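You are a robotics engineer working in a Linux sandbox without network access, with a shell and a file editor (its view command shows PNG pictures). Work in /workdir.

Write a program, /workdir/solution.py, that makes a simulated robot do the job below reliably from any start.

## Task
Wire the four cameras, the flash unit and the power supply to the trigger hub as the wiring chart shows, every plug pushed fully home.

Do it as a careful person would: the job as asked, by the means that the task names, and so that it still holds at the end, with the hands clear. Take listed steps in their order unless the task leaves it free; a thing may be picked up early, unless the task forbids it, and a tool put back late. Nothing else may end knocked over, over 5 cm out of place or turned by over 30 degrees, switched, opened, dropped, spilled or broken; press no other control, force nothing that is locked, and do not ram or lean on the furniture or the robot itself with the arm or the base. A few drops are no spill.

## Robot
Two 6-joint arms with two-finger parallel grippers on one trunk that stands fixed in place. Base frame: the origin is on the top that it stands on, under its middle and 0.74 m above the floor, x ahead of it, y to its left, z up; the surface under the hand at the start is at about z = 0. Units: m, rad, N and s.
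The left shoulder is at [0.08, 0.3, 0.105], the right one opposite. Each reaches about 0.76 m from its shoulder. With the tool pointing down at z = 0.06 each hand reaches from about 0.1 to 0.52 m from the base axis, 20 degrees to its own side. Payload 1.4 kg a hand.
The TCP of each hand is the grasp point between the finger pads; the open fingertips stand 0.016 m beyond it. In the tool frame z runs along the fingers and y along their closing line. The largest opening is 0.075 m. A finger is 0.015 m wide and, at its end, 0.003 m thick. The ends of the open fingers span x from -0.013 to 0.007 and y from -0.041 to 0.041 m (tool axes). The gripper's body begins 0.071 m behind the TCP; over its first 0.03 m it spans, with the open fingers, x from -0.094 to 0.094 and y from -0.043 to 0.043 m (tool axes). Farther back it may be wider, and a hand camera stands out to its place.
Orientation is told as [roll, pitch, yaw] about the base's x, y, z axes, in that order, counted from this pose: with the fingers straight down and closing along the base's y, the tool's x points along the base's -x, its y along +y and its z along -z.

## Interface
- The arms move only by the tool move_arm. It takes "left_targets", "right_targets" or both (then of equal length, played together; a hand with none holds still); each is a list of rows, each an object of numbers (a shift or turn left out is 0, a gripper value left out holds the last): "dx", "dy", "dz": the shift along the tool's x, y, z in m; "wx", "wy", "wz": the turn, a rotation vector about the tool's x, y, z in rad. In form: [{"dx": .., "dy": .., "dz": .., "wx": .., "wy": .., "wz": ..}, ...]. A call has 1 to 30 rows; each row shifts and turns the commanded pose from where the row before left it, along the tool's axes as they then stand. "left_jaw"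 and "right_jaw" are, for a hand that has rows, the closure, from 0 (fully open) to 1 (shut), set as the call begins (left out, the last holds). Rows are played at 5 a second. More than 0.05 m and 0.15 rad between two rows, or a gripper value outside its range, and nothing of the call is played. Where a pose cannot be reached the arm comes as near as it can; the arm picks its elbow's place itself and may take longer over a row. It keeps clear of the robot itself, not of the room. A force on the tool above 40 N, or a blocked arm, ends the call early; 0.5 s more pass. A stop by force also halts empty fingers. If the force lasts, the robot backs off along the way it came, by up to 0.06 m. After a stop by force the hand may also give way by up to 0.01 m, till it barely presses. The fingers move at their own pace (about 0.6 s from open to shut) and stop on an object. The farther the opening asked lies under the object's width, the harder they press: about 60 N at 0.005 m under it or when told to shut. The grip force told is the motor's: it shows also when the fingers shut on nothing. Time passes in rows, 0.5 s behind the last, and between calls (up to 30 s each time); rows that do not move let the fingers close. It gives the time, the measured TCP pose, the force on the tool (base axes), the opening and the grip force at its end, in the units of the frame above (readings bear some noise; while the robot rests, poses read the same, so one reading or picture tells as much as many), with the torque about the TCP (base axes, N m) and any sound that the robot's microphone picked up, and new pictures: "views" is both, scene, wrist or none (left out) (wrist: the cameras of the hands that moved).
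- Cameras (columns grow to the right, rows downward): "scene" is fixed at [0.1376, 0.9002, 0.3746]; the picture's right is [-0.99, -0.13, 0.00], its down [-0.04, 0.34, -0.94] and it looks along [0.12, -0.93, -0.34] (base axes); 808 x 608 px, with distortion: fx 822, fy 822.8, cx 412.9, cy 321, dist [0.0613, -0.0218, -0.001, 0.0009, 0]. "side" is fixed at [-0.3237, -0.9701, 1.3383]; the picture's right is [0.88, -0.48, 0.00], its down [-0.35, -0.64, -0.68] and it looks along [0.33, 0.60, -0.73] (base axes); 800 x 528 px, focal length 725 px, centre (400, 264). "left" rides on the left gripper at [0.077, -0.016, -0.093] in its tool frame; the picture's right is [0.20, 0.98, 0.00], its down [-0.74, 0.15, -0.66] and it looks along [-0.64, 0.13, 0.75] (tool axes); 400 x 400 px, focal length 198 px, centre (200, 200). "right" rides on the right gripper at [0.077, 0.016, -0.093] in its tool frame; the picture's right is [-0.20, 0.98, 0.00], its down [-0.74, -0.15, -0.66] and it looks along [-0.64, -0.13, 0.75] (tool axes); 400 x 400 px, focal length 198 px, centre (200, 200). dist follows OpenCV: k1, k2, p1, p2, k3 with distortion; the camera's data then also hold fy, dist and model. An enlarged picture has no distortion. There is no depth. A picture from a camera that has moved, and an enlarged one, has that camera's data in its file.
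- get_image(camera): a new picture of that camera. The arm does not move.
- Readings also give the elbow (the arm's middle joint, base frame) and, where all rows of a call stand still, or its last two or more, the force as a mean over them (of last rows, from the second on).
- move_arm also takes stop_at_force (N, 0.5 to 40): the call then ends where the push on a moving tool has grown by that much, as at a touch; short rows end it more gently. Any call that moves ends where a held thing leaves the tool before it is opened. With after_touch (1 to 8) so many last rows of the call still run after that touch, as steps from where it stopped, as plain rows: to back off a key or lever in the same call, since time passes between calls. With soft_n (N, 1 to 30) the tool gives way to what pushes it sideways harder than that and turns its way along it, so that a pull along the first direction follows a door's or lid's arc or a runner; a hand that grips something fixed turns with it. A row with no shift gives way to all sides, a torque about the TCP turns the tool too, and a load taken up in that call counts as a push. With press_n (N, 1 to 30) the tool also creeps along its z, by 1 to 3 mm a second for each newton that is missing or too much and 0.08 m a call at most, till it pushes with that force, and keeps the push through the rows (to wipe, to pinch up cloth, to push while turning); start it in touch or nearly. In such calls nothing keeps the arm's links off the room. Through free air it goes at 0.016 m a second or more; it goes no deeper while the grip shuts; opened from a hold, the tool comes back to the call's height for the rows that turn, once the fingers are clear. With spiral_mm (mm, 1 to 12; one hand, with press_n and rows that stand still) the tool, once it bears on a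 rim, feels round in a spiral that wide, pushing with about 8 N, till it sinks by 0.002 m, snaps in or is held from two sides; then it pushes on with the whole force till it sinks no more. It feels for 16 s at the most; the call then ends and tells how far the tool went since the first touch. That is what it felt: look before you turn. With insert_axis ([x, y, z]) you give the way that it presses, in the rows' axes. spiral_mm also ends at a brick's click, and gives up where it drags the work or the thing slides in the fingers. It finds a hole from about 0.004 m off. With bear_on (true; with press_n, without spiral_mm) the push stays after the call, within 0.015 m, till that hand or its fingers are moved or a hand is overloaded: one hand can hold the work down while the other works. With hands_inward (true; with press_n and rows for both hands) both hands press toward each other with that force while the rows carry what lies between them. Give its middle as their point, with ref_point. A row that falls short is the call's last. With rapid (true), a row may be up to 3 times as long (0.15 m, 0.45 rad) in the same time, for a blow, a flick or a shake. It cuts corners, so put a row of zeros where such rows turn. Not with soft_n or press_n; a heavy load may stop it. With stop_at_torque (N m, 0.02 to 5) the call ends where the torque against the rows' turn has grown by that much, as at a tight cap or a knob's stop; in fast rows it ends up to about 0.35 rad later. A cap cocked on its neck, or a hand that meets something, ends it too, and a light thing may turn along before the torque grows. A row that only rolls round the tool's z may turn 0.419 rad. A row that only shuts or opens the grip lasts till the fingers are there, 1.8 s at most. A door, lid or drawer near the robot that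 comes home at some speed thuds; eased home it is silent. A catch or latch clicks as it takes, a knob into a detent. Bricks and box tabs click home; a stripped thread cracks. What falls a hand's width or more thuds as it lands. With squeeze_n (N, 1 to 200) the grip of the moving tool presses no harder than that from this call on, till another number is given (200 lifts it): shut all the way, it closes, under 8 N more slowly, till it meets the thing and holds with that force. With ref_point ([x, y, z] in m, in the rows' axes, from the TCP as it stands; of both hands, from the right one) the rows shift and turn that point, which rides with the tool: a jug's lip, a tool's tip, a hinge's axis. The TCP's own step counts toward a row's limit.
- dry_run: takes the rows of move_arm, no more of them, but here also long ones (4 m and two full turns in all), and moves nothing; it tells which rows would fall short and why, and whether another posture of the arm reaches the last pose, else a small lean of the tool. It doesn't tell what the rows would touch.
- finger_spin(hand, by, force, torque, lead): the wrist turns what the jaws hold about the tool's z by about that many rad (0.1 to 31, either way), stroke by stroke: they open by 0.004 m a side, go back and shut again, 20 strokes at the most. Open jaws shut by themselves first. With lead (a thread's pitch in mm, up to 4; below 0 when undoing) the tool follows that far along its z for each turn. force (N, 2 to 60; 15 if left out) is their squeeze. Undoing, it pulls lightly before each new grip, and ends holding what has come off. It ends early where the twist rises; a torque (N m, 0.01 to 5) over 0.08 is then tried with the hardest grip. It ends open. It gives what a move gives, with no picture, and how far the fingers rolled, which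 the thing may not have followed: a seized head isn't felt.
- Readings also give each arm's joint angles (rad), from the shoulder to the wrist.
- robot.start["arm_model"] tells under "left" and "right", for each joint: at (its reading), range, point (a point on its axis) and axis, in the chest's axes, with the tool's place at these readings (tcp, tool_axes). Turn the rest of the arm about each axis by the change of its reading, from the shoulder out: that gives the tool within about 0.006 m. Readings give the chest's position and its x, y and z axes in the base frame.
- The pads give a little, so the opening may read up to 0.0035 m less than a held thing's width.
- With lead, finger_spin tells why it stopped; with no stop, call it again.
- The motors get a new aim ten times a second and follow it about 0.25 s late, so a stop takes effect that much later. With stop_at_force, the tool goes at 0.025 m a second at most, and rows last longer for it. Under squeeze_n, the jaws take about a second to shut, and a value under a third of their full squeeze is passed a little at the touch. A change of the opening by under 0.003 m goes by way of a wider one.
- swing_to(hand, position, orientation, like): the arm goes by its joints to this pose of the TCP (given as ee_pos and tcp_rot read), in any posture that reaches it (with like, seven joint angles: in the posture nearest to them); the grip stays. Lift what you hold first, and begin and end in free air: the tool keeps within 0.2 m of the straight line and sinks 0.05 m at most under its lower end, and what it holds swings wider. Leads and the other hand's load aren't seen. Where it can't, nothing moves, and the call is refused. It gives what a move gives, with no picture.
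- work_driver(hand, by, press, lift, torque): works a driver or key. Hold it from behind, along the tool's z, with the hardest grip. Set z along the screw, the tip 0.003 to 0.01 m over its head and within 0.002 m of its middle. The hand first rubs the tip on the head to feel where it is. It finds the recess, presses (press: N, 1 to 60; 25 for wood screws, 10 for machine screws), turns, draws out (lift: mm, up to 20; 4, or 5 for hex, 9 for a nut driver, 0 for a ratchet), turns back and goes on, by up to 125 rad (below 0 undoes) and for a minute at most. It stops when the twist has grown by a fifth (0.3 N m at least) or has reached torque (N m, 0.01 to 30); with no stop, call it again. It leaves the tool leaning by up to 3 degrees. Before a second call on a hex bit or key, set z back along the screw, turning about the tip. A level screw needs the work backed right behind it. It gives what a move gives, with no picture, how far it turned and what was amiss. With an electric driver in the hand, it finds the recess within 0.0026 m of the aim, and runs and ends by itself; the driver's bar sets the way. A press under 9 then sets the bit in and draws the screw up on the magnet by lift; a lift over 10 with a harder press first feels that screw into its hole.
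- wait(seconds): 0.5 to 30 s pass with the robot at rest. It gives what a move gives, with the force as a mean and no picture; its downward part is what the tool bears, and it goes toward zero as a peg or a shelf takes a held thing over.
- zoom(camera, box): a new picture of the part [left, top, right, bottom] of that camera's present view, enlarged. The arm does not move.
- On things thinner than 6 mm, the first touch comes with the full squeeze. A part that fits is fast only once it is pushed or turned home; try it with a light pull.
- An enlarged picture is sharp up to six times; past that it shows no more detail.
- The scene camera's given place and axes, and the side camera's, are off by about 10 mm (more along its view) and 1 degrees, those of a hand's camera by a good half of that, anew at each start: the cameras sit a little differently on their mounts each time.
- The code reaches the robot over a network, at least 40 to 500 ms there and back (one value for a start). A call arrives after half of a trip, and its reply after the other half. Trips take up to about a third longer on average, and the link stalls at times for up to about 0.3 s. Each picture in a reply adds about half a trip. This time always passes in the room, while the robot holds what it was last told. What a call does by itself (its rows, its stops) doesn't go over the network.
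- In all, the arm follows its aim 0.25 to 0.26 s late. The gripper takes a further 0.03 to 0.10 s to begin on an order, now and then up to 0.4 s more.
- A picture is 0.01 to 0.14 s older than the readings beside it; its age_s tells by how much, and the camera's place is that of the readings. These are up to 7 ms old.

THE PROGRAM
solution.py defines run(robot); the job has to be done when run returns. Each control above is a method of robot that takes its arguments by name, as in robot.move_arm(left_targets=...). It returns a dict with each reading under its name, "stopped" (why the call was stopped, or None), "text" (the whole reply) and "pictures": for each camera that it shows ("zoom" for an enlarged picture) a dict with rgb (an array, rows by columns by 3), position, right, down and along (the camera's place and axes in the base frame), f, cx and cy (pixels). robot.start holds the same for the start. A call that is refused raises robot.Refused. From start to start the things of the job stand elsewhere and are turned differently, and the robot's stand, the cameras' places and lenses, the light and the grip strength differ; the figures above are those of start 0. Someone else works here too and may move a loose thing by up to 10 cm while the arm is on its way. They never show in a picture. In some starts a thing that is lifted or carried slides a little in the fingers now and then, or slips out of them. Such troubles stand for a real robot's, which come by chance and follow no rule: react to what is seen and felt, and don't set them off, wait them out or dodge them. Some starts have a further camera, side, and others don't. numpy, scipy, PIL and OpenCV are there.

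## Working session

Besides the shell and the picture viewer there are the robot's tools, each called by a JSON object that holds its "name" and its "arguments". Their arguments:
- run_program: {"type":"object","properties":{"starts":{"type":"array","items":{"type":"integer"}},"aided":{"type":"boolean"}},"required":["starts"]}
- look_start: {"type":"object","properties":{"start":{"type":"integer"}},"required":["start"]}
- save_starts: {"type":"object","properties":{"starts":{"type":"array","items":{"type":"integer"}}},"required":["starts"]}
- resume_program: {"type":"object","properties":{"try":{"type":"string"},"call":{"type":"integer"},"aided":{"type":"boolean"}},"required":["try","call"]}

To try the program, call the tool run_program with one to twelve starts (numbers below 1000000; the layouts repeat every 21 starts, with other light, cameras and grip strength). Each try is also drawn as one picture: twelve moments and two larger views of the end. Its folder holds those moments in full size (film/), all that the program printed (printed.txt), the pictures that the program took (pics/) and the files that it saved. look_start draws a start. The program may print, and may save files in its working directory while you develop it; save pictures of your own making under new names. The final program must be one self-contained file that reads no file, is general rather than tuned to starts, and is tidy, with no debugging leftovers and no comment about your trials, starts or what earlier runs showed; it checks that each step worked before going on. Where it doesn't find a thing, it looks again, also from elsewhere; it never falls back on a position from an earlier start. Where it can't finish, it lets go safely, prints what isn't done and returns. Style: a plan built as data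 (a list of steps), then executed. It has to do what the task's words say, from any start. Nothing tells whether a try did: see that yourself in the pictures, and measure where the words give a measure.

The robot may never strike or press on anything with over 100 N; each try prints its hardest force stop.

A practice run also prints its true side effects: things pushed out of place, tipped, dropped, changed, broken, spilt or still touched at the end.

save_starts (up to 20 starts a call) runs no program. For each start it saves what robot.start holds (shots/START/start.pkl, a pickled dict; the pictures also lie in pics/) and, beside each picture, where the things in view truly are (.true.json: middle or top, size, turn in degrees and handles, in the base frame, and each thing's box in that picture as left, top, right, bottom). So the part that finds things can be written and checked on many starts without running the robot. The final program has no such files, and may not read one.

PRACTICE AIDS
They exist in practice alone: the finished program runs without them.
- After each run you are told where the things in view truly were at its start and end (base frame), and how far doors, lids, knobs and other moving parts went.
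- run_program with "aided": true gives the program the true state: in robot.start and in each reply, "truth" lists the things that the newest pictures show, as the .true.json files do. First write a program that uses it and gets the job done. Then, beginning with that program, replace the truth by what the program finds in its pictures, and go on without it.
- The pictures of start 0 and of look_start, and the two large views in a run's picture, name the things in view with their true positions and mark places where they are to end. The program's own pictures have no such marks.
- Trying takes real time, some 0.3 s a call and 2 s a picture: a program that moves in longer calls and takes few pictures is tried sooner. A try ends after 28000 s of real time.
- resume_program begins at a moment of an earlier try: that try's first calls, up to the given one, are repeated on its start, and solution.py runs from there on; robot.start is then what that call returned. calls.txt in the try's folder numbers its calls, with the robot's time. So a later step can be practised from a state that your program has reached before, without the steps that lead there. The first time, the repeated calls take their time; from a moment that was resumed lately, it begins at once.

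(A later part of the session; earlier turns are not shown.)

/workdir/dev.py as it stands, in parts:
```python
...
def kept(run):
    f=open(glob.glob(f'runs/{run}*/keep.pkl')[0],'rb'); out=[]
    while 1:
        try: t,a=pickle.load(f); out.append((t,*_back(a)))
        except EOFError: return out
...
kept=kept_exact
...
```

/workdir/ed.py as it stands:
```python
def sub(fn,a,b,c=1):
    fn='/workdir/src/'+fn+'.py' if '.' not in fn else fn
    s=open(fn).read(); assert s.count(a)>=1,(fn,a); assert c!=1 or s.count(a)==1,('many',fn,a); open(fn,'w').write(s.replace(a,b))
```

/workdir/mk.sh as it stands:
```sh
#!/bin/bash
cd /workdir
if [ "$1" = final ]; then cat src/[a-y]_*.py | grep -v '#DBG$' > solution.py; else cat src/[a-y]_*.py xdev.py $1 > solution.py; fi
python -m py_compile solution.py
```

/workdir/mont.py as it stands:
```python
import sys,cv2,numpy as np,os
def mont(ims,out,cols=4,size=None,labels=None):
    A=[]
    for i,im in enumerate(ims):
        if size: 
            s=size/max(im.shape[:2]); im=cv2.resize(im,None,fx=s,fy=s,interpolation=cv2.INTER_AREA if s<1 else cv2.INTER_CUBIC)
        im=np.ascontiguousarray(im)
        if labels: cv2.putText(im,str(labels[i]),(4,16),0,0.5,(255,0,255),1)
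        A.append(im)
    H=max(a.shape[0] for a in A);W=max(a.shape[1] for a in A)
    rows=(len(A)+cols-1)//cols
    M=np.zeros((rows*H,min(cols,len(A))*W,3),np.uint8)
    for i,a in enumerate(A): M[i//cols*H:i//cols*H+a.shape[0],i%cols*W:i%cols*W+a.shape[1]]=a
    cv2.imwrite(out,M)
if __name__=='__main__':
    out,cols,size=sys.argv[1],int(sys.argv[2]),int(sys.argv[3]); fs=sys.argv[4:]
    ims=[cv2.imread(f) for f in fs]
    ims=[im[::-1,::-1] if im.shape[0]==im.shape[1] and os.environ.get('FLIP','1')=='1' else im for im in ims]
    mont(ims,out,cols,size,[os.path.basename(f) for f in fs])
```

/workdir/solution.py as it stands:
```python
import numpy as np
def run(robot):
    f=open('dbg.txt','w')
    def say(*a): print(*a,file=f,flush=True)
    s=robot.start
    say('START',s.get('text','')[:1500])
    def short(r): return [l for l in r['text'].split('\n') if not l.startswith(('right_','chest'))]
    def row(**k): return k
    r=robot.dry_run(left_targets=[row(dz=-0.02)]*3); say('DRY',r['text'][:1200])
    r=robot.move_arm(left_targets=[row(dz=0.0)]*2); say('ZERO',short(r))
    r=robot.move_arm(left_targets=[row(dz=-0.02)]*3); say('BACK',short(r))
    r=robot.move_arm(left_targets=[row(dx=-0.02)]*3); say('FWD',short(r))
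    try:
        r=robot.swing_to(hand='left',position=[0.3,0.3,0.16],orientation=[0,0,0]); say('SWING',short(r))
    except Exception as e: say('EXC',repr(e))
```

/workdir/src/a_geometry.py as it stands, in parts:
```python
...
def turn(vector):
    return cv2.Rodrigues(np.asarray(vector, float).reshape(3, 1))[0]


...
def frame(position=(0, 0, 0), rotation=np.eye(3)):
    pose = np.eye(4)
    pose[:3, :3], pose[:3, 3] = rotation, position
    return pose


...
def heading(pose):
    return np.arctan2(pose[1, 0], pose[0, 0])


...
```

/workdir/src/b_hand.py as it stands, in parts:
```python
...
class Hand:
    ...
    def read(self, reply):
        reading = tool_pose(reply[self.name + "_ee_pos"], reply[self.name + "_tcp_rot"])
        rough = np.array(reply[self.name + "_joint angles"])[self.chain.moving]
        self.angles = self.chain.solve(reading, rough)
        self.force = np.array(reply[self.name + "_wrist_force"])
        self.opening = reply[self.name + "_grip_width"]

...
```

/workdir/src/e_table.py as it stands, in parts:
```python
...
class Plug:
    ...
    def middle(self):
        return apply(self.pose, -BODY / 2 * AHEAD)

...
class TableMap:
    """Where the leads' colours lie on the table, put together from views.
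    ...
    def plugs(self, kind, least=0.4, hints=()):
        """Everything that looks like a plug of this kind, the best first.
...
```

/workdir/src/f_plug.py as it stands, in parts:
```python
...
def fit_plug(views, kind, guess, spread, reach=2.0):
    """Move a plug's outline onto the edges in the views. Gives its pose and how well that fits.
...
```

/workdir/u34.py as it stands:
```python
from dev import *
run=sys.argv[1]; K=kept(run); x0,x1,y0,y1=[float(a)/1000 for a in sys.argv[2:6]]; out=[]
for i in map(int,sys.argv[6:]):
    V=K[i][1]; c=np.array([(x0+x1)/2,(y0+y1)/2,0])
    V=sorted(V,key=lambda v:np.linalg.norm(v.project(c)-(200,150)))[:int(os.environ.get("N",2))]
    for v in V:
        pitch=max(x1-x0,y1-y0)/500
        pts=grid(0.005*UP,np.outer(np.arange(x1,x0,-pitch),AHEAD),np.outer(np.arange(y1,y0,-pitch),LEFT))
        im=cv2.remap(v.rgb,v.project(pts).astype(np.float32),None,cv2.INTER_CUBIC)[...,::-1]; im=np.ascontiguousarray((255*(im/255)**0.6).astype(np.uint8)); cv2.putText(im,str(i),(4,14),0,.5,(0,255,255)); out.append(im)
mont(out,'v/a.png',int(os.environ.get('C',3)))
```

```bash
cd /workdir && N=1 C=4 python u34.py 031_start47 -300 20 -120 220 1 18 21 29 36 45 50 55; sed -n 47,103p runs/031_start47/dbg.txt | cut -c1-150 | grep -v "F \|line up"
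```

```text
PLACE data [-80.  101.2   5.5] -5 -> camera 2 from the left left -0.5 35
   hover [ 2.4  8.5 -0.1] [93.7  2.   3.2] z 5.4 [0.14, 0.4, 0.01, 0.16, 0.14, 0.0]
   down [-0.2 -1.1 -0.8] z 7.3 0.59 [-0.9 -0.6  0.6] [-0.1 -0.1 -0.7]
   closed 9.8 [-0.3 -0.2  0.7]
TROUBLE laid flat
      [21 table t=382]
leads [(165, -83, 112, 5, 1.1), (20, -145, 0, 145, 0.91), (300, -125, 279, 0, 1.14), (100, -119, 172, -15, 1.13), (-60, -28, -161, 0, 1.07), (-165, -2
PLACE data [-82.5 112.5   5.5] 5 -> camera 2 from the left left -0.5 45
   hover [1.2 5.3 2.6] [ 2.8 -7.1 -0.1] z 8.1 [0.37, 0.29, 0.38, 0.29]
   down [1.2 0.7 1. ] z 5.8 0.72 [ 0.4 -0.3 -0.6] [-0.2 -0.6 -0.3]
   closed 15.8 [0.5 0.1 0.1]
   held [-0.8  0.2  0.7] [ 0.1 -0.9 -0.2] [0.77, 0.69, 0.8, 0.74, 0.73]
   held [-0.4  0.   0.4] [ 0.  -0.6 -0. ] [0.78, 0.69, 0.8, 0.57, 0.76]
   held [-0.4 -0.   0.1] [ 0. -0. -0.] [0.78, 0.7, 0.81, 0.63, 0.75]
   socket [ 0.   0.7 -0.6] 0.69 1.0
  try 0 0 0 depth 0.0
   touch [2.8 0.5 0.7] [-5.2  1.5 -0.4] False
  HOME camera 2 from the left after 1
   seat [  1.  166.1  49.8] [-1.3  0.2  0.3] [-0.2  0.2 -0.5] 0.0 0.79
      [29 table t=458]
leads [(20, -135, 4, 125, 1.01), (300, -125, 279, 0, 1.14), (100, -123, 186, -5, 1.1), (-60, -26, -160, 0, 1.08), (-165, -24, -228, 0, 1.0), (-20, -81
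PLACE data [-135.     3.7    5.5] 125 -> CAM 2 right -0.5 75
   hover [5.5 5.8 4.1] [15.8  2.6  9.6] z 9.6 [0.52, 0.36, 0.07, 0.08, 0.39, 0.35]
   down [ 1.2 -0.1  0.8] z 9.7 0.73 [-3.6 -3.2 -1.1] [ 0.1  0.2 -0.2]
   closed 17.9 [-1.4 -1.  -0.9]
   closed higher 15.9 [ 0.2 -0.9  0.5]
   held [-0.5 -0.3  1. ] [0.  3.2 0.1] [0.71, 0.67, 0.73, 0.6, 0.71]
   held [-0.5 -0.   0.2] [-0.1 -0.8 -0. ] [0.75, 0.69, 0.78, 0.74, 0.66]
      lag 4.3 True [-1.8 -1.4  0.1]
   held [-0.3 -0.   0.1] [-0.  0. -0.] [0.78, 0.69, 0.79, 0.52, 0.66]
   socket [ 0.   0.2 -0.3] 0.62 1.0
  try 0 0 0 depth 0.0
      lag 6.8 True [-1.3  0.9 -0.3]
TROUBLE the lead is caught
      [36 table t=553]
leads [(20, -70, -10, 65, 0.74), (300, -124, 277, 5, 1.12), (100, -119, 179, -5, 1.15), (-60, -29, -161, 0, 1.09), (-165, -24, -229, 0, 0.99), (-20, -
PLACE data [-70.  -10.    5.5] 65 -> CAM 2 right -0.5 72
      lag 3.5 False [-3.4 -3.1 -2.3]
   hover [0.  4.9 2. ] [ 5.3 -1.6  2.4] z 7.5 [0.53, 0.28, 0.19, 0.21, 0.56, 0.4]
   down [ 2.4 -5.4 10.5] z 6.8 0.71 [-1.7 -3.   1.8] [-3.1 -1.8 -5. ]
   down [-0.4  4.8 -0.9] z 6.1 0.59 [0.4 0.6 1.4] [-1.6 -2.4 -4.5]
   down [-0.4  3.5 -1.1] z 6.1 0.69 [-0.5 -0.5  0.5] [ 0.4 -2.5 -3.4]
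   closed 16.0 [0.2 0.7 1.8]
   held [-0.7 -0.2 -0.5] [0.1 2.2 0. ] [0.69, 0.57, 0.67, 0.5, 0.7]
   held [-0.4 -0.1  0.1] [-0.   0.2  0. ] [0.76, 0.67, 0.76, 0.66, 0.69]
      lag 5.0 True [1.2 1.3 0. ]
   held [-0.2 -0.1  0. ] [0.  0.4 0. ] [0.77, 0.72, 0.72, 0.68, 0.67]
   socket [0.  0.2 0. ] 0.64 1.0
  try 0 0 0 depth 0.0
      lag 8.5 True [ 0.4  1.3 -0.2]
TROUBLE the lead is caught
      [45 table t=631]
```

View /workdir/v/a.png

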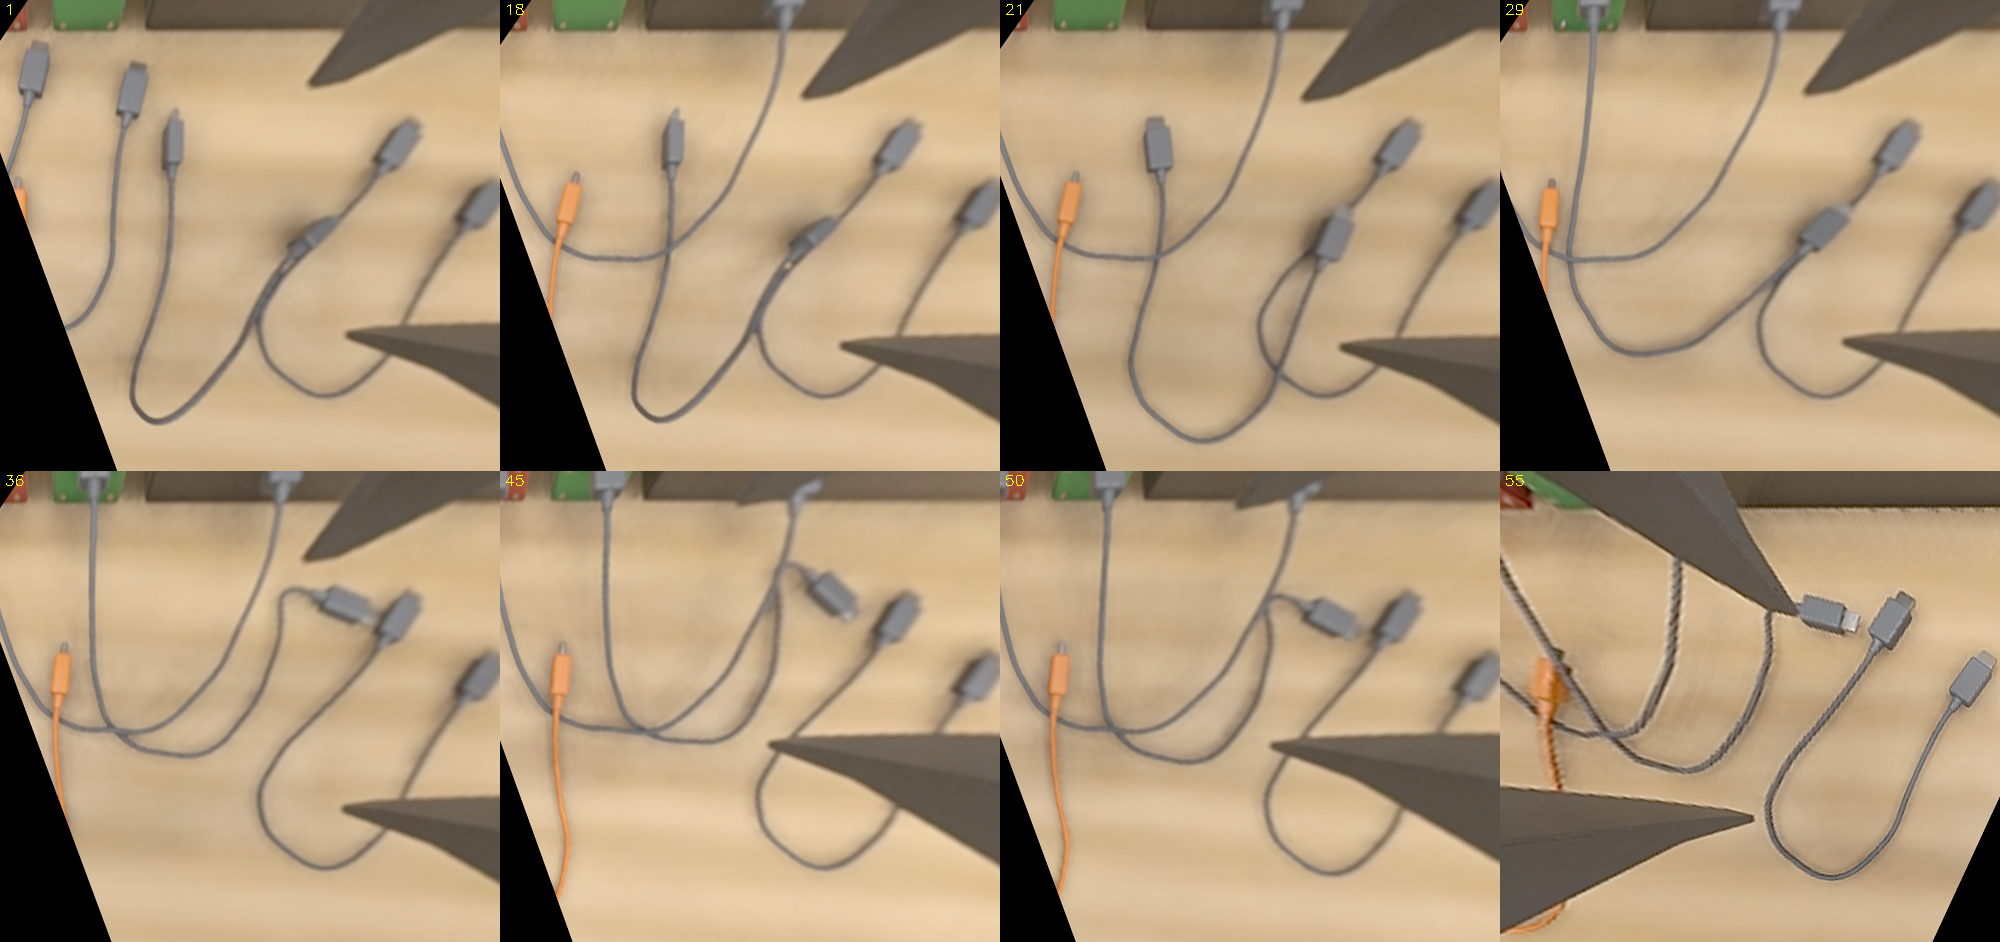

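```bash
cd /workdir && cat > u50.py <<'EOF'
from dev import *
from multiprocessing import Pool
FLIP=frame(-BODY*AHEAD,turn(np.pi*UP))
def ev(run):
    K=kept(run); out=[]
    for i,e in enumerate(K):
        if e[0]!='hover': continue
        _,v,kind,pose=e; r=[]
        for g in (pose,pose@FLIP):
            p,f=fit_plug([v],kind,g,(0.003,0.003,0.002,0.2,0.08,0.1),3.0); r.append(f)
        out.append((run,i,kind.name,*r))
    return out
if __name__=='__main__':
    runs=[d[5:] for d in sorted(glob.glob('runs/03[01]_start*'))]
    with Pool(2) as p: R=sum(p.map(ev,runs),[])
    R.sort(key=lambda r:r[3]/max(r[4],0.01)); print(len(R))
    for r in R[:25]: print(r[:3],round(r[3],2),round(r[4],2))
    print(np.percentile([r[3]/max(r[4],.01) for r in R],[5,25,50,75]))
EOF
timeout 570 python u50.py; grep "^leads" runs/031_start47/dbg.txt | head -4 | cut -c1-200
```

```text
310
('030_start22', 60, 'data') 0.31 0.44
('031_start57', 34, 'data') 0.36 0.48
('030_start29', 37, 'data') 0.33 0.43
('030_start28', 68, 'data') 0.39 0.48
('031_start61', 88, 'data') 0.38 0.46
('030_start22', 79, 'data') 0.32 0.39
('031_start49', 2, 'data') 0.34 0.4
('031_start47', 37, 'data') 0.56 0.66
('031_start47', 104, 'data') 0.47 0.55
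('031_start61', 92, 'data') 0.4 0.45
('030_start28', 81, 'data') 0.45 0.51
('031_start59', 66, 'data') 0.39 0.43
('031_start61', 18, 'data') 0.46 0.51
('030_start22', 65, 'data') 0.43 0.47
('031_start59', 34, 'data') 0.41 0.44
('031_start47', 30, 'data') 0.56 0.6
('031_start47', 22, 'data') 0.41 0.44
('030_start25', 26, 'data') 0.37 0.39
('031_start43', 128, 'data') 0.49 0.51
('031_start43', 104, 'data') 0.45 0.47
('030_start27', 50, 'data') 0.32 0.33
('031_start42', 30, 'data') 0.46 0.47
('031_start62', 44, 'data') 0.35 0.36
('031_start42', 26, 'data') 0.47 0.48
('030_start28', 2, 'data') 0.39 0.4
[0.93 1.06 1.1  1.12]
leads [(228, -29, 196, -15, 0.97), (60, -44, 130, -15, 0.96), (165, -80, 101, -5, 0.52), (20, -143, 11, 125, 0.8), (300, -125, 279, 0, 0.99), (100, -125, 209, 0, 0.99), (-60, -29, -161, 0, 0.94), (-16
leads [(228, -28, 196, -5, 1.13), (165, -81, 101, -5, 0.61), (20, -144, 11, 125, 0.93), (300, -124, 277, 0, 1.13), (100, -124, 189, -5, 0.99), (-60, -28, -160, 0, 1.11), (-165, -25, -229, 0, 1.0), (-2
leads [(165, -80, 101, -5, 0.61), (20, -143, 11, 125, 0.94), (300, -125, 279, 0, 1.14), (100, -123, 175, -15, 1.09), (-60, -26, -160, 0, 1.07), (-165, -24, -228, 0, 0.98), (-20, -81, -48, -35, 1.06), 
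leads [(165, -83, 112, 5, 1.1), (20, -145, 0, 145, 0.91), (300, -125, 279, 0, 1.14), (100, -119, 172, -15, 1.13), (-60, -28, -161, 0, 1.07), (-165, -23, -228, 0, 0.97), (-20, -81, -48, -35, 1.07), (-2
```

```bash
cd /workdir && python - <<'EOF'
from ed import sub
sub('e_table','''        points, found = self.points[filled], []
''','''        scores *= 0.9 + 0.1 * np.cos(angles)  # in doubt, a plug points to the devices
        points, found = self.points[filled], []
''')
EOF
cat > u51.py <<'EOF'
from dev import *
for run,idx in (('031_start47',(1,18,21,29,36,45,50,55,110,111)),('031_start42',(25,29)),('031_start45',(41,46))):
    K=kept(run)
    for i in idx:
        M=TableMap(K[i][1],*TABLE_AREA); F=M.plugs(DATA,0.4)
        print(run,i,[(*(p.middle[:2]*1000).round().astype(int).tolist(),round(np.degrees(heading(p.pose))),round(p.score,2)) for p in F if -0.1<p.middle[1]<0.12])
EOF
python u51.py
```

```text
031_start47 1 [(-81, -46, -35, 0.92), (-144, 14, -30, 0.78), (-80, 101, -5, 0.52)]
031_start47 18 [(-81, -48, -35, 0.9), (-144, 12, -30, 0.79), (-80, 101, -5, 0.53)]
031_start47 21 [(-83, 112, 5, 0.96), (-81, -48, -35, 0.91), (-143, -1, -25, 0.85), (-226, 36, -10, 0.41), (-150, 109, -20, 0.4)]
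031_start47 29 [(-136, 4, -40, 0.94), (-81, -48, -35, 0.9), (-169, 34, -20, 0.58)]
031_start47 36 [(-83, -48, -35, 0.85), (-70, -10, 65, 0.7)]
031_start47 45 [(-124, -99, -35, 0.94), (-83, -48, -35, 0.9), (-65, -3, -135, 0.69), (-155, 120, 70, 0.49)]
031_start47 50 [(-84, -48, -35, 0.9), (-80, -1, -120, 0.73)]
031_start47 55 [(-81, -46, -30, 0.93), (-75, -1, -105, 0.81)]
031_start47 110 [(-65, -54, 15, 0.71)]
031_start47 111 [(-69, -54, 15, 0.81), (-166, -75, 80, 0.46), (-144, 95, -65, 0.44)]
031_start42 25 [(-136, -80, -80, 0.76)]
031_start42 29 [(-136, -63, -75, 0.77)]
031_start45 41 [(-145, -85, -80, 0.76)]
031_start45 46 [(-158, -50, -85, 0.76)]
```

```bash
cd /workdir && ./mk.sh && wc -l solution.py src/*.py && python -c "import ast;ast.parse(open('solution.py').read())" && cat src/h_job.py
```

```text
  1865 solution.py
   217 src/a_geometry.py
   157 src/b_hand.py
   156 src/c_calib.py
   179 src/d_row.py
   158 src/e_table.py
   111 src/f_plug.py
   357 src/g_work.py
   508 src/h_job.py
  3708 total
# ---------------------------------------------------------------- the job

# Poses of the left hand in the base frame; the right hand's are their mirror images.
ROW_LOOKS = [((0.33, 0.34, 0.13), (0, -0.25, -0.35)), ((0.31, 0.26, 0.09), (0, -0.45, 0.25)),
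             ((0.30, 0.20, 0.20), (0, -0.40, -0.45)), ((0.33, 0.14, 0.09), (0.2, -0.45, 0)),
             ((0.30, 0.06, 0.13), (-0.2, -0.3, 0.5)), ((0.32, 0.0, 0.09), (0, -0.45, -0.5))]
TABLE_LOOKS = [((0.28, 0.03, 0.13), (0, 0, -1.4)), ((0.28, 0.15, 0.15), (0, 0, -1.4)),
               ((0.28, 0.28, 0.15), (0, 0, -1.4)), ((0.28, 0.41, 0.15), (0, 0, -1.3))]
PARKED = ((0.30, 0.38, 0.15), (0, 0, -0.3))
OTHER_LOOKS = [(0, 0, 0), (0.04, 0.04, -0.01), (-0.02, -0.04, -0.02), (0.03, 0.09, 0)]  # shifts for looking again
CHART_LOOKS = [tool_pose((-0.11, y, 0.23), (0, -0.7, 0)) for y in (0.14, 0.07)]  # in the row's frame
FINGER_BOX = (100, 80, 300, 280)
TABLE_AREA = ((-0.34, -0.62), (0.09, 0.62))
DROOP = ((-0.17, -0.145, -0.075, -0.045), (0.003, 0.010, 0.043, SOCKET_HEIGHT))  # x and z along a plugged-in cable


def station(hand, look, shift=0):
    """The true pose of a hand that is sent to a look."""
    position, angles = look
    mirror = np.array([1, hand.side, 1])
    pose = tool_pose((np.array(position) + shift) * mirror, np.array(angles) * mirror * hand.side)
    return hand.chain.true_pose(hand.chain.solve(pose, hand.chain.home))


class Wire:
    """A connection that the chart asks for. Seen from above, its cable will hang as half an ellipse."""

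    def __init__(self, name, device, port):
        self.name, self.kind, self.port = name, port.kind, port
        self.sockets = sorted((device, port), key=lambda socket: -socket.y)
        self.middle = np.array([-BODY - RELIEF, (device.y + port.y) / 2])
        half = abs(device.y - port.y) / 2
        self.axes = np.array([np.sqrt(2 * (CABLE_LENGTH / np.pi) ** 2 - half ** 2), half])
        turns = np.linspace(0, np.pi, 70)
        self.loop = self.middle + self.axes * np.c_[-np.sin(turns), np.cos(turns)]

    def course(self, filled):
        """Points along which the lead hangs when these sockets are filled."""
        ends = [socket.y for socket in self.sockets if socket in filled]
        straight = np.arange(0, BODY + RELIEF if len(ends) == 2 else 0.11, 0.005)
        points = np.array([(-x, y) for y in ends for x in straight]).reshape(-1, 2)
        points = np.r_[points, self.loop] if len(ends) == 2 else points
        return np.c_[points, np.interp(points[:, 0], *DROOP)]

    def blocks(self, plug):
        """Whether this wire's plugs leave the fingers no room to take a loose one."""
        return room_to_take(plug.kind, plug.pose, self.sockets) < min(0.003, room_to_take(plug.kind, plug.pose, ()))

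    def strain(self, other):
        """From 0 on, how taut this wire's cable and another's would be if they were hooked together."""
        return max(np.ptp([socket.y for socket in self.sockets + other.sockets]) - 0.3, 0) / 0.025

    def hindrance(self, plug):
        """How much harder this wire makes it to take a loose plug."""
        inside = np.linalg.norm((plug.middle[:2] - self.middle) / self.axes) < 1
        return (3 * self.blocks(plug) + covered(plug.pose, self.course(self.sockets))
                + covered(plug.pose, self.loop[self.loop[:, 0] < -0.12]) + 0.15 * inside)


def covered(pose, cables):
    """From 1 for a plug right under cables to 0 for one well away from them."""
    return np.exp(-(gap(apply(pose, np.outer(np.linspace(-0.045, 0.005, 8), AHEAD)), cables) / 0.022) ** 2)


def pairings(items):
    """Every way to split an even number of items into pairs."""
    if not items:
        yield []
    for k in range(1, len(items)):
        for rest in pairings(items[1:k] + items[k + 1:]):
            yield [(items[0], items[k]), *rest]


@dataclass
class Lead:
    """A lead as it was first found on the table."""
    plugs: list  # from left to right
    trail: np.ndarray

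    def overlaps(self, other):
        """Whether this lead's cable runs into the other's loop, so that the two may be hooked together."""
        loop = other.trail.astype(np.float32)
        return max(cv2.pointPolygonTest(loop, point.tolist(), True) for point in self.trail) > 0.004


def pair_up(table, plugs):
    """Sort plugs of one kind into leads, by their cables and by how they lie."""
    plugs = sorted(plugs, key=lambda plug: -plug.middle[1])
    arrivals = [table.follow(plug, plugs) for plug in plugs]
    costs, trails = {}, {}
    for i, j in itertools.combinations(range(len(plugs)), 2):
        (forth, trail), (back, other_trail) = arrivals[i][j], arrivals[j][i]
        beside = inverse(plugs[i].pose) @ plugs[j].pose
        unusual = np.hypot(beside[0, 3], abs(beside[1, 3]) - 0.068)
        costs[i, j] = min((forth + back) / 2, 25) + min(unusual / 0.004, 8)
        trails[i, j] = trail if forth < back else other_trail
    say('  pairing', sorted(round(float(sum(costs[pair] for pair in pairs)), 1) for pairs in pairings(list(range(len(plugs)))))[:3])  #DBG
    best = min(pairings(list(range(len(plugs)))), key=lambda pairs: sum(costs[pair] for pair in pairs))
    return [Lead([plugs[i], plugs[j]], trails[i, j]) for i, j in best]


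def find_leads(table):
    """All the leads on the table."""
    leads = []
    for kind in KINDS:
        count = sum(socket.kind is kind for socket in SOCKETS)
        plugs = table.plugs(kind)[:count]
        if len(plugs) < count:
            raise Trouble(f"a {kind.name} plug is not to be seen")
        leads += pair_up(table, plugs)
    return leads


def best_order(wires, leads):
    """The wires with a lead for each, so that few loose plugs get covered by cables and no cable is drawn taut."""
    covers = np.array([[sum(map(wire.hindrance, lead.plugs)) for lead in leads] for wire in wires])
    drag = np.array([[((wire.middle[1] - np.mean([plug.middle[1] for plug in lead.plugs])) / 0.1) ** 2
                      if lead.plugs[0].kind is wire.kind else np.inf for lead in leads] for wire in wires])
    numbers = np.arange(len(wires))
    orders = np.array(list(itertools.permutations(numbers)))
    earlier, later = np.triu_indices(len(wires), 1)
    options = []
    for choice in orders[np.isfinite(drag[numbers, orders].sum(axis=1))]:
        costs = covers[orders[:, earlier], choice[orders[:, later]]].sum(axis=1)
        strain = sum(wires[i].strain(wires[j]) for i, j in zip(earlier, later)
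                     if leads[choice[i]].overlaps(leads[choice[j]]))
        options.append((costs.min() + drag[numbers, choice].sum() + strain, orders[costs.argmin()], choice))
    _, order, choice = min(options, key=lambda option: option[0])
    say('order', round(_, 2), [(wires[i].name.split()[1], round(leads[choice[i]].plugs[0].middle[1] * 1000)) for i in order])  #DBG
    return {wires[i]: leads[choice[i]] for i in order}


def apart(pose, other):
    """How far a plug's middle moves from one pose to the other, with something added for its turn."""
    middles = apply(pose, -BODY / 2 * AHEAD), apply(other, -BODY / 2 * AHEAD)
    return np.linalg.norm(middles[0] - middles[1]) + 0.02 * abs(wrap(heading(pose) - heading(other)))


def mismatch(plug, found):
    """How unlikely it is that something found on the table is this plug."""
    moved = apart(plug.pose, found.pose)
    return (min(moved / 0.005, 2.5) + (moved / 0.07) ** 2) * (1 if plug.seen else 0.3) + 20 * max(0.75 - found.score, 0)


class Job:
    """The steps of the job. Each tells whether it is done or has to be run again."""

    def __init__(self, robot):
        self.hands = [Hand(robot, name) for name in ("left", "right")]
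        self.workers = [Worker(hand) for hand in self.hands]
        self.gripper = {}  # for each hand, a full view in which its open gripper is marked
        self.wires = []
        self.hooked = set()  # wires whose leads overlap though they go to opposite sides of the hub
        self.loose = {}  # the plug on the table for each socket that is empty
        self.filled = {}  # the seat of the plug in each other socket
        self.table, self.table_changed = None, False
        self.doubted = []  # where a closer look showed no plug

    def cables(self, filled):
        return np.concatenate([wire.course(filled) for wire in self.wires])

    # ------------------------------------------------------------ looking

    def park(self, hand):
        if hand.route([above(hand.pose, TRAVEL_HEIGHT), station(hand, PARKED)]) is None:
            hand.ramp(hand.last_high)
        hand.move(above(hand.pose, TRAVEL_HEIGHT))
        hand.move(station(hand, PARKED), opening=FULL_OPENING)

    def look_at_chart(self, hand):
        """Views that have the chart's labels between the open fingers."""
        views = []
        for goal in CHART_LOOKS:
            if hand.can_reach([goal]):
                hand.move(goal)
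                views.append(mask_gripper(hand.view(), self.gripper[hand]))
        keep('chart', views)  #DBG
        self.park(hand)
        return views

    def survey(self, attempt):
        """Calibrate the hands, find the sockets and read the chart."""
        views, close, tips, table = [], [], {}, []
        for hand in self.hands:
            full, zoomed = [], []
            hand.chain.world = np.eye(4)
            hand.move(station(hand, ((0.33, 0.3, 0.14), (0, 0, 0))), opening=FULL_OPENING)
            for look in ROW_LOOKS + TABLE_LOOKS:
                hand.settle(station(hand, look, OTHER_LOOKS[attempt]))
                full.append(hand.view())
                zoomed.append(hand.view(FINGER_BOX))
            self.park(hand)
            full[0].free = (~ndimage.binary_dilation(gripper_silhouette(full), iterations=3)).astype(np.float32)
            self.gripper[hand] = full[0]
            tips[hand.chain] = fingertip_rays(zoomed)
            close += zoomed[:len(ROW_LOOKS)]
            table += full[len(ROW_LOOKS):]
            views += [mask_gripper(view, full[0]) for view in full + zoomed[:len(ROW_LOOKS)]]
        keep('survey', views, list(tips.values()))  #DBG
        find_row(Calibration(views, tips), close)
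        for view in self.gripper.values():
            mask_fingers(view, FULL_OPENING)
        sockets = camera_sockets(views)
        views += self.look_at_chart(self.hands[0])
        wires = [Wire("the power supply", SUPPLY, HUB_POWER), Wire("the flash unit", FLASH, HUB_FLASH)]
        wires += [Wire(f"the {colour} camera", sockets[colour], port)
                  for colour, port in zip(chart_order(views), HUB_PORTS)]
        self.table = TableMap(table, *TABLE_AREA)
        leads = best_order(wires, find_leads(self.table))
        self.wires = list(leads)
        self.hooked = {wire for one, other in itertools.combinations(wires, 2) for wire in (one, other)
                       if one.strain(other) > 0 and leads[one].overlaps(leads[other])}
        say('hooked', [wire.name for wire in self.hooked])  #DBG
        self.loose = {socket: plug for wire, lead in leads.items() for socket, plug in zip(wire.sockets, lead.plugs)}
        keep('table', table, self.table, list(self.loose.values())); say('leads', [(round(s.y * 1000), *np.round(p.middle[:2] * 1000).astype(int).tolist(), round(np.degrees(heading(p.pose))), round(p.score, 2)) for s, p in self.loose.items()])  #DBG
        return True

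    def scan(self, attempt):
        """Look the table over again, unless nothing has changed since the last time."""
        if not self.table_changed:
            return
        views = []
        for hand in self.hands:
            for look in reversed(TABLE_LOOKS):
                goal = station(hand, look, OTHER_LOOKS[attempt // 2 % len(OTHER_LOOKS)])
                hand.move(above(hand.pose, TRAVEL_HEIGHT), goal, opening=FULL_OPENING)
                views.append(mask_gripper(hand.view(), self.gripper[hand]))
            self.park(hand)
        self.track(views)

    def track(self, views):
        """Find the loose plugs again, and tell which is which by where each lay before."""
        self.table, self.table_changed = TableMap(views, *TABLE_AREA), False
        for kind in KINDS:
            known = [plug for plug in self.loose.values() if plug.kind is kind]
            hints = [(plug, 1.15) for plug in known] + [(plug, 0.65) for plug in self.doubted if plug.kind is kind]
            found = self.table.plugs(kind, hints=hints)[:len(known) + 3] if known else []
            costs = [[mismatch(plug, other) for other in found] + [8 if plug.seen else 12] * len(known) for plug in known]
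            for i, j in zip(*linear_sum_assignment(np.reshape(costs, (len(known), len(found) + len(known))))):
                if j < len(found):
                    known[i].pose, known[i].score, known[i].seen = found[j].pose, found[j].score, True
                if j >= len(found) or costs[i][j] > 3: say('   match', kind.name, known[i].middle * 1000, j < len(found), round(costs[i][j], 1))  #DBG
        keep('table', views, self.table, list(self.loose.values())); say('leads', [(round(s.y * 1000), *np.round(p.middle[:2] * 1000).astype(int).tolist(), round(np.degrees(heading(p.pose))), round(p.score, 2)) for s, p in self.loose.items()])  #DBG

    # ------------------------------------------------------------ choosing

    def begins_at_hub(self, wire):
        """Whether a lead's end for the hub goes in first, lest the other end drag it into a hook."""
        return (wire in self.hooked
                and np.sign(wire.port.y) * (wire.port.y - self.loose[wire.port].middle[1]) < 0.045)

    def next_sockets(self, wire):
        """The sockets with which a wire can go on, the better one first.

        A plug that is carried past its partner would turn the lead over.
        """
        empty = [socket for socket in wire.sockets if socket in self.loose]
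        if len(empty) == 1:
            return empty
        if self.begins_at_hub(wire):
            return [wire.port]
        outward, cost = {}, {}
        for side, socket, other in zip((1, -1), empty, empty[::-1]):
            plug, partner = self.loose[socket], self.loose[other]
            awkward = ((room_to_take(plug.kind, plug.pose, self.filled) < 0.002)
                       + 0.5 * (room_to_take(partner.kind, partner.pose, [socket]) < 0.004)
                       + 0.6 * covered(partner.pose, wire.course([socket])))
            outward[socket] = side * (socket.y - plug.middle[1])
            cost[socket] = abs(outward[socket] - 0.06) + max(-outward[socket], 0) + 0.2 * awkward
        return [socket for socket in sorted(empty, key=cost.get) if outward[socket] >= min(-0.02, max(outward.values()))]

    def can_bring(self, worker, grasp, plug, goal, room=0.002, ask=True):
        """Whether a hand can take a plug in this way and bring it to a goal."""
        start, end = level(plug.pose) @ grasp.tool(plug.kind), goal @ grasp.tool(plug.kind)
        if (room_to_take(plug.kind, level(plug.pose), self.filled, grasp) < room
                or clearance(end, plug.kind.width, ()) < 0.0044):
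            return False
        onward = path(start, end, CARRY_HEIGHT) if end[2, 3] > 0.035 else [shifted(end, LIFT), end]
        goals = path(worker.hand.pose, start, TRAVEL_HEIGHT) + onward
        return worker.hand.can_reach(goals) if ask else worker.hand.route(goals, 0.1) is not None

    def way(self, plug, goal, grasps, ask=True):
        """The first hand and grasp with which a plug can be brought to a goal, or None."""
        middle = apply(inverse(self.hands[0].chain.world), (plug.middle + goal[:3, 3]) / 2)
        workers = sorted(self.workers, key=lambda worker: -worker.hand.side * middle[1])
        return next(((worker, grasp) for grasp in grasps for worker in workers
                     if self.can_bring(worker, grasp, plug, goal, ask=ask)), None)

    def rest(self, socket, middle):
        """How far beside its lead's other end a socket's plug lies there, and which way its cable will turn it."""
        plug = self.loose[socket]
        partner = next(other for wire in self.wires if socket in wire.sockets for other in wire.sockets if other != socket)
        side = np.sign(socket.y - partner.y)
        if partner in self.loose:
            return (side * (middle - self.loose[partner].middle)[1],
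                    heading(plug.pose) + 5 * (middle - plug.middle) @ level(plug.pose)[:3, 1])
        beside = side * (middle[1] - partner.y)
        return beside, side * np.clip(4.9 * beside - 9.6 * middle[0] - 0.8, -0.3, 1.6)

    def better_spots(self, socket, coming):
        """Poses near that of a socket's plug from which it will be easy to take in its turn, the best first.

        coming are further sockets that will be filled before it.
        """
        plug, spots = self.loose[socket], []
        earlier = itertools.takewhile(lambda wire: socket not in wire.sockets, self.wires)
        filled_then = {*self.filled, *coming, *(other for wire in earlier for other in wire.sockets)}
        cables, cables_then = self.cables(self.filled), self.cables(filled_then)
        others = np.reshape([other.middle for other in self.loose.values() if other is not plug], (-1, 3))
        clutter = ndimage.uniform_filter(sum(self.table.lying.values()), 25)
        for x, y in itertools.product(np.arange(-0.22, -0.055, 0.0125), np.arange(-0.1, 0.11, 0.0125)):
            middle = np.array([x, np.clip(plug.middle[1], -0.35, 0.35) + y, plug.kind.height / 2])
            shift = middle - plug.middle
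            beside, angle = self.rest(socket, middle)
            pose, sprung = plug_pose(middle, np.clip(angle, -0.8, 0.8)), plug_pose(middle - 0.3 * shift, angle)
            trail = plug.middle + np.outer(np.linspace(0.3, 1, 12), shift)
            crossing = max(min(gap(plug.middle[None], cables), 0.015) - gap(trail, cables), 0)
            cost = (np.linalg.norm(shift) / 0.05 + 0.5 * abs(angle) + crossing / 0.003 + covered(sprung, cables_then)
                    + max(0.06 - beside, 0, beside - 0.24) / 0.02 + 3 * self.table.at(clutter, middle[None])[0]
                    + 4 * np.exp(-(gap(trail, others) / 0.035) ** 2))
            if np.linalg.norm(shift) > 0.025:
                spots.append((cost, pose, sprung))
        doubtful = []
        for _, pose, sprung in sorted(spots, key=lambda spot: spot[0]):
            if all(room_to_take(plug.kind, end, filled_then) > 0.006 for end in (pose, sprung)):
                if self.way(Plug(plug.kind, sprung), frame(socket.place), PLUGGING_GRASPS[:2], ask=False):
                    yield pose
                else:
                    doubtful.append(pose)
        yield from doubtful

    # ------------------------------------------------------------ doing

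    def side_step(self, hand, grasp, plug, goal, view, attempt):
        """The best side step that a hand can make in taking a plug, or None if it needs none."""
        tool = level(plug.pose) @ grasp.tool(plug.kind)
        reach = grasp.back + plug.kind.tip if goal[2, 3] > 0.035 else 0.02
        cables = np.concatenate([cable_as_seen(view, plug, wire.kind, wire.course(self.filled)) for wire in self.wires])
        for back, across in side_steps(tool, reach, cables, 0.016 + 0.004 * (attempt % 4), goal):
            start = shifted(tool, back + across)
            if np.allclose(start, tool) or (clearance(start, plug.kind.width, self.filled) > 0
                                            and hand.can_reach([shifted(start, HOVER), start, tool])):
                return back, across
        return None

    def take(self, worker, grasp, plug, goal, attempt):
        """Take a loose plug, if a closer look shows it as it seemed to lie."""
        expected, self.table_changed = plug.pose, True
        pose, view = worker.find(plug, grasp)
        if pose is None or min(self.loose.values(), key=lambda other: apart(other.pose, pose)) is not plug:
            self.doubted = self.doubted[-2:] + [Plug(plug.kind, expected)]
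            plug.seen = False
            raise Trouble("the plug is no longer where it was seen")
        plug.pose = pose
        if apart(pose, expected) > 0.02 or not self.can_bring(worker, grasp, plug, goal, room=0.001):
            self.table_changed = False
            raise Trouble("the plug lies otherwise than it seemed")
        plug.seen, self.doubted = False, []
        worker.take(pose, grasp, self.side_step(worker.hand, grasp, plug, goal, view, attempt))

    def rearrange(self, socket, grasps, coming=()):
        """Move a socket's plug to where it is easier to take."""
        plug = self.loose[socket]
        for goal in itertools.islice(self.better_spots(socket, coming), 0, 24, 4):
            way = self.way(plug, goal, grasps)
            if way:
                worker, grasp = way
                say('RELAY', plug.kind.name, plug.middle * 1000, round(np.degrees(heading(plug.pose))), '->', apply(goal, -BODY / 2 * AHEAD) * 1000, round(np.degrees(heading(goal))), worker.hand.name, grasp.pitch, grasp.back, round(grasp.yaw, 1), socket.name)  #DBG
                self.take(worker, grasp, plug, goal, 0)
                worker.lay_down(goal)
                plug.pose = goal
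                return
        self.table_changed = True
        raise Trouble("no hand can take the plug as it lies")

    def make_room(self, attempt, wire):
        """Move aside the other leads' plugs that this wire's would block."""
        self.scan(attempt)
        blocked = [socket for socket, plug in self.loose.items() if socket not in wire.sockets and wire.blocks(plug)]
        if blocked:
            self.rearrange(blocked[attempt % len(blocked)], BODY_GRASPS + CABLE_GRASPS, wire.sockets)
        return not blocked

    def connect(self, attempt, wire, count):
        """Plug in an end of a wire, after which so many of its two are in."""
        if sum(socket in self.filled for socket in wire.sockets) >= count:
            return True
        self.scan(attempt)
        sockets = self.next_sockets(wire)
        socket = sockets[attempt // 4 % len(sockets)]
        plug, goal = self.loose[socket], frame(socket.place)
        way = self.way(plug, goal, PLUGGING_GRASPS)
        if attempt % 4 == 3 or way is None:
            self.rearrange(socket, CABLE_GRASPS + BODY_GRASPS if attempt % 8 == 3 else BODY_GRASPS + CABLE_GRASPS)
            return False
        worker, grasp = way
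        say('PLACE', plug.kind.name, plug.middle * 1000, round(np.degrees(heading(plug.pose))), '->', socket.name, worker.hand.name, grasp.pitch, round(gap(plug.middle[None], self.cables(self.filled)) * 1000))  #DBG
        self.take(worker, grasp, plug, goal, attempt)
        for end in set(wire.sockets) & set(self.loose):
            self.loose[end].seen = False
        if plug.kind is DATA and worker.holds(DATA.height) and worker.lay_flat((-1) ** attempt, self.filled):
            say('TROUBLE laid flat')  #DBG
            return False
        lifted = worker.hand.pose
        try:
            seat = worker.plug_in(socket)
        except Trouble:
            worker.put_back(lifted)
            raise
        self.filled[socket] = seat
        del self.loose[socket]
        worker.let_go()
        seat.plug, seat.fit = worker.see_seat(socket.kind, seat)
        return True

    def make_sure(self, socket):
        """Look at a plug that is in, and push it home again if a tug at its cable has shifted it."""
        seat = self.filled[socket]
        pose, fit = seat.worker.see_seat(socket.kind, seat)
        if seat.matches(pose, fit):
            return
        if not seat.worker.press_again(seat, np.clip(seat.plug[0, 3] - pose[0, 3], 0, 0.005)):
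            del self.filled[socket]
            self.loose[socket] = Plug(socket.kind, frame((-0.02, socket.y, 0)), seen=False)
            self.table_changed = True
            raise Trouble(f"the plug has come out of {socket.name}")
        seat.worker.let_go()
        seat.fit = 0
        seat.plug, seat.fit = seat.worker.see_seat(socket.kind, seat)

    def inspect(self, attempt):
        """Make sure of every plug, after putting back any that has come out."""
        if not all(self.connect(attempt, wire, count) for wire in self.wires for count in (1, 2)):
            return False
        for worker in self.workers:
            for socket in sorted(self.filled, key=lambda socket: socket.y * worker.hand.side):
                if self.filled[socket].worker is worker:
                    self.make_sure(socket)
            self.park(worker.hand)
        return True

    def clear_hands(self):
        """Let go of what is held and take both hands out of the way, if need be by way of the open table."""
        for worker in self.workers:
            hand = worker.hand
            for attempt in range(5):
                try:
                    if worker.held is not None:
                        worker.let_go()
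                    if attempt:
                        hand.move(shifted(hand.pose, (np.clip(-0.1 - hand.pose[0, 3], -0.03, 0.03), 0, 0.005)))
                    if np.linalg.norm(difference(station(hand, PARKED), hand.pose)[:3]) > 0.03:
                        self.park(hand)
                    break
                except Trouble as trouble:
                    print(trouble)
                    say('TROUBLE clearing', trouble)  #DBG


@dataclass
class Step:
    text: str
    action: object
    arguments: tuple = ()
    attempts: int = 16
    needed: bool = True


def attempt_step(job, step):
    """Run a step till it is done. Tells whether it was."""
    for attempt in range(step.attempts):
        try:
            if step.action(attempt, *step.arguments):
                return True
        except Trouble as trouble:
            print(f"{step.text}: {trouble}")
            say('TROUBLE', trouble)  #DBG
        finally:
            job.clear_hands()
    return False


def execute(job, plan):
    """Do the steps in turn. Tells whether all that are needed have been done."""
    for number, step in enumerate(plan):
        if not attempt_step(job, step) and step.needed:
            print("Not done:", "; ".join(left.text for left in plan[number:] if left.needed))
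            say('NOT DONE', len(job.filled))  #DBG
            return False
    return True


def wiring_plan(job):
    """The steps for the leads, one after the other; but hooked leads get their first ends plugged in together."""
    plan, together = [], [wire for wire in job.wires if job.begins_at_hub(wire)]
    for wire in job.wires:
        for begun in together[together.index(wire):] if wire in together else [wire]:
            plan += [Step(f"make room for the lead of {begun.name}", job.make_room, (begun,), attempts=5, needed=False),
                     Step(f"plug in one end of the lead of {begun.name}", job.connect, (begun, 1))]
        plan.append(Step(f"plug in the other end of the lead of {wire.name}", job.connect, (wire, 2)))
    return plan + [Step("make sure that every plug is still home", job.inspect)]


def run(robot):
    job = Job(robot)
    survey = Step("find the sockets, the chart and the leads, to wire the hub", job.survey, attempts=3)
    if execute(job, [survey]) and execute(job, wiring_plan(job)):
        print("All six leads are plugged in.")
```

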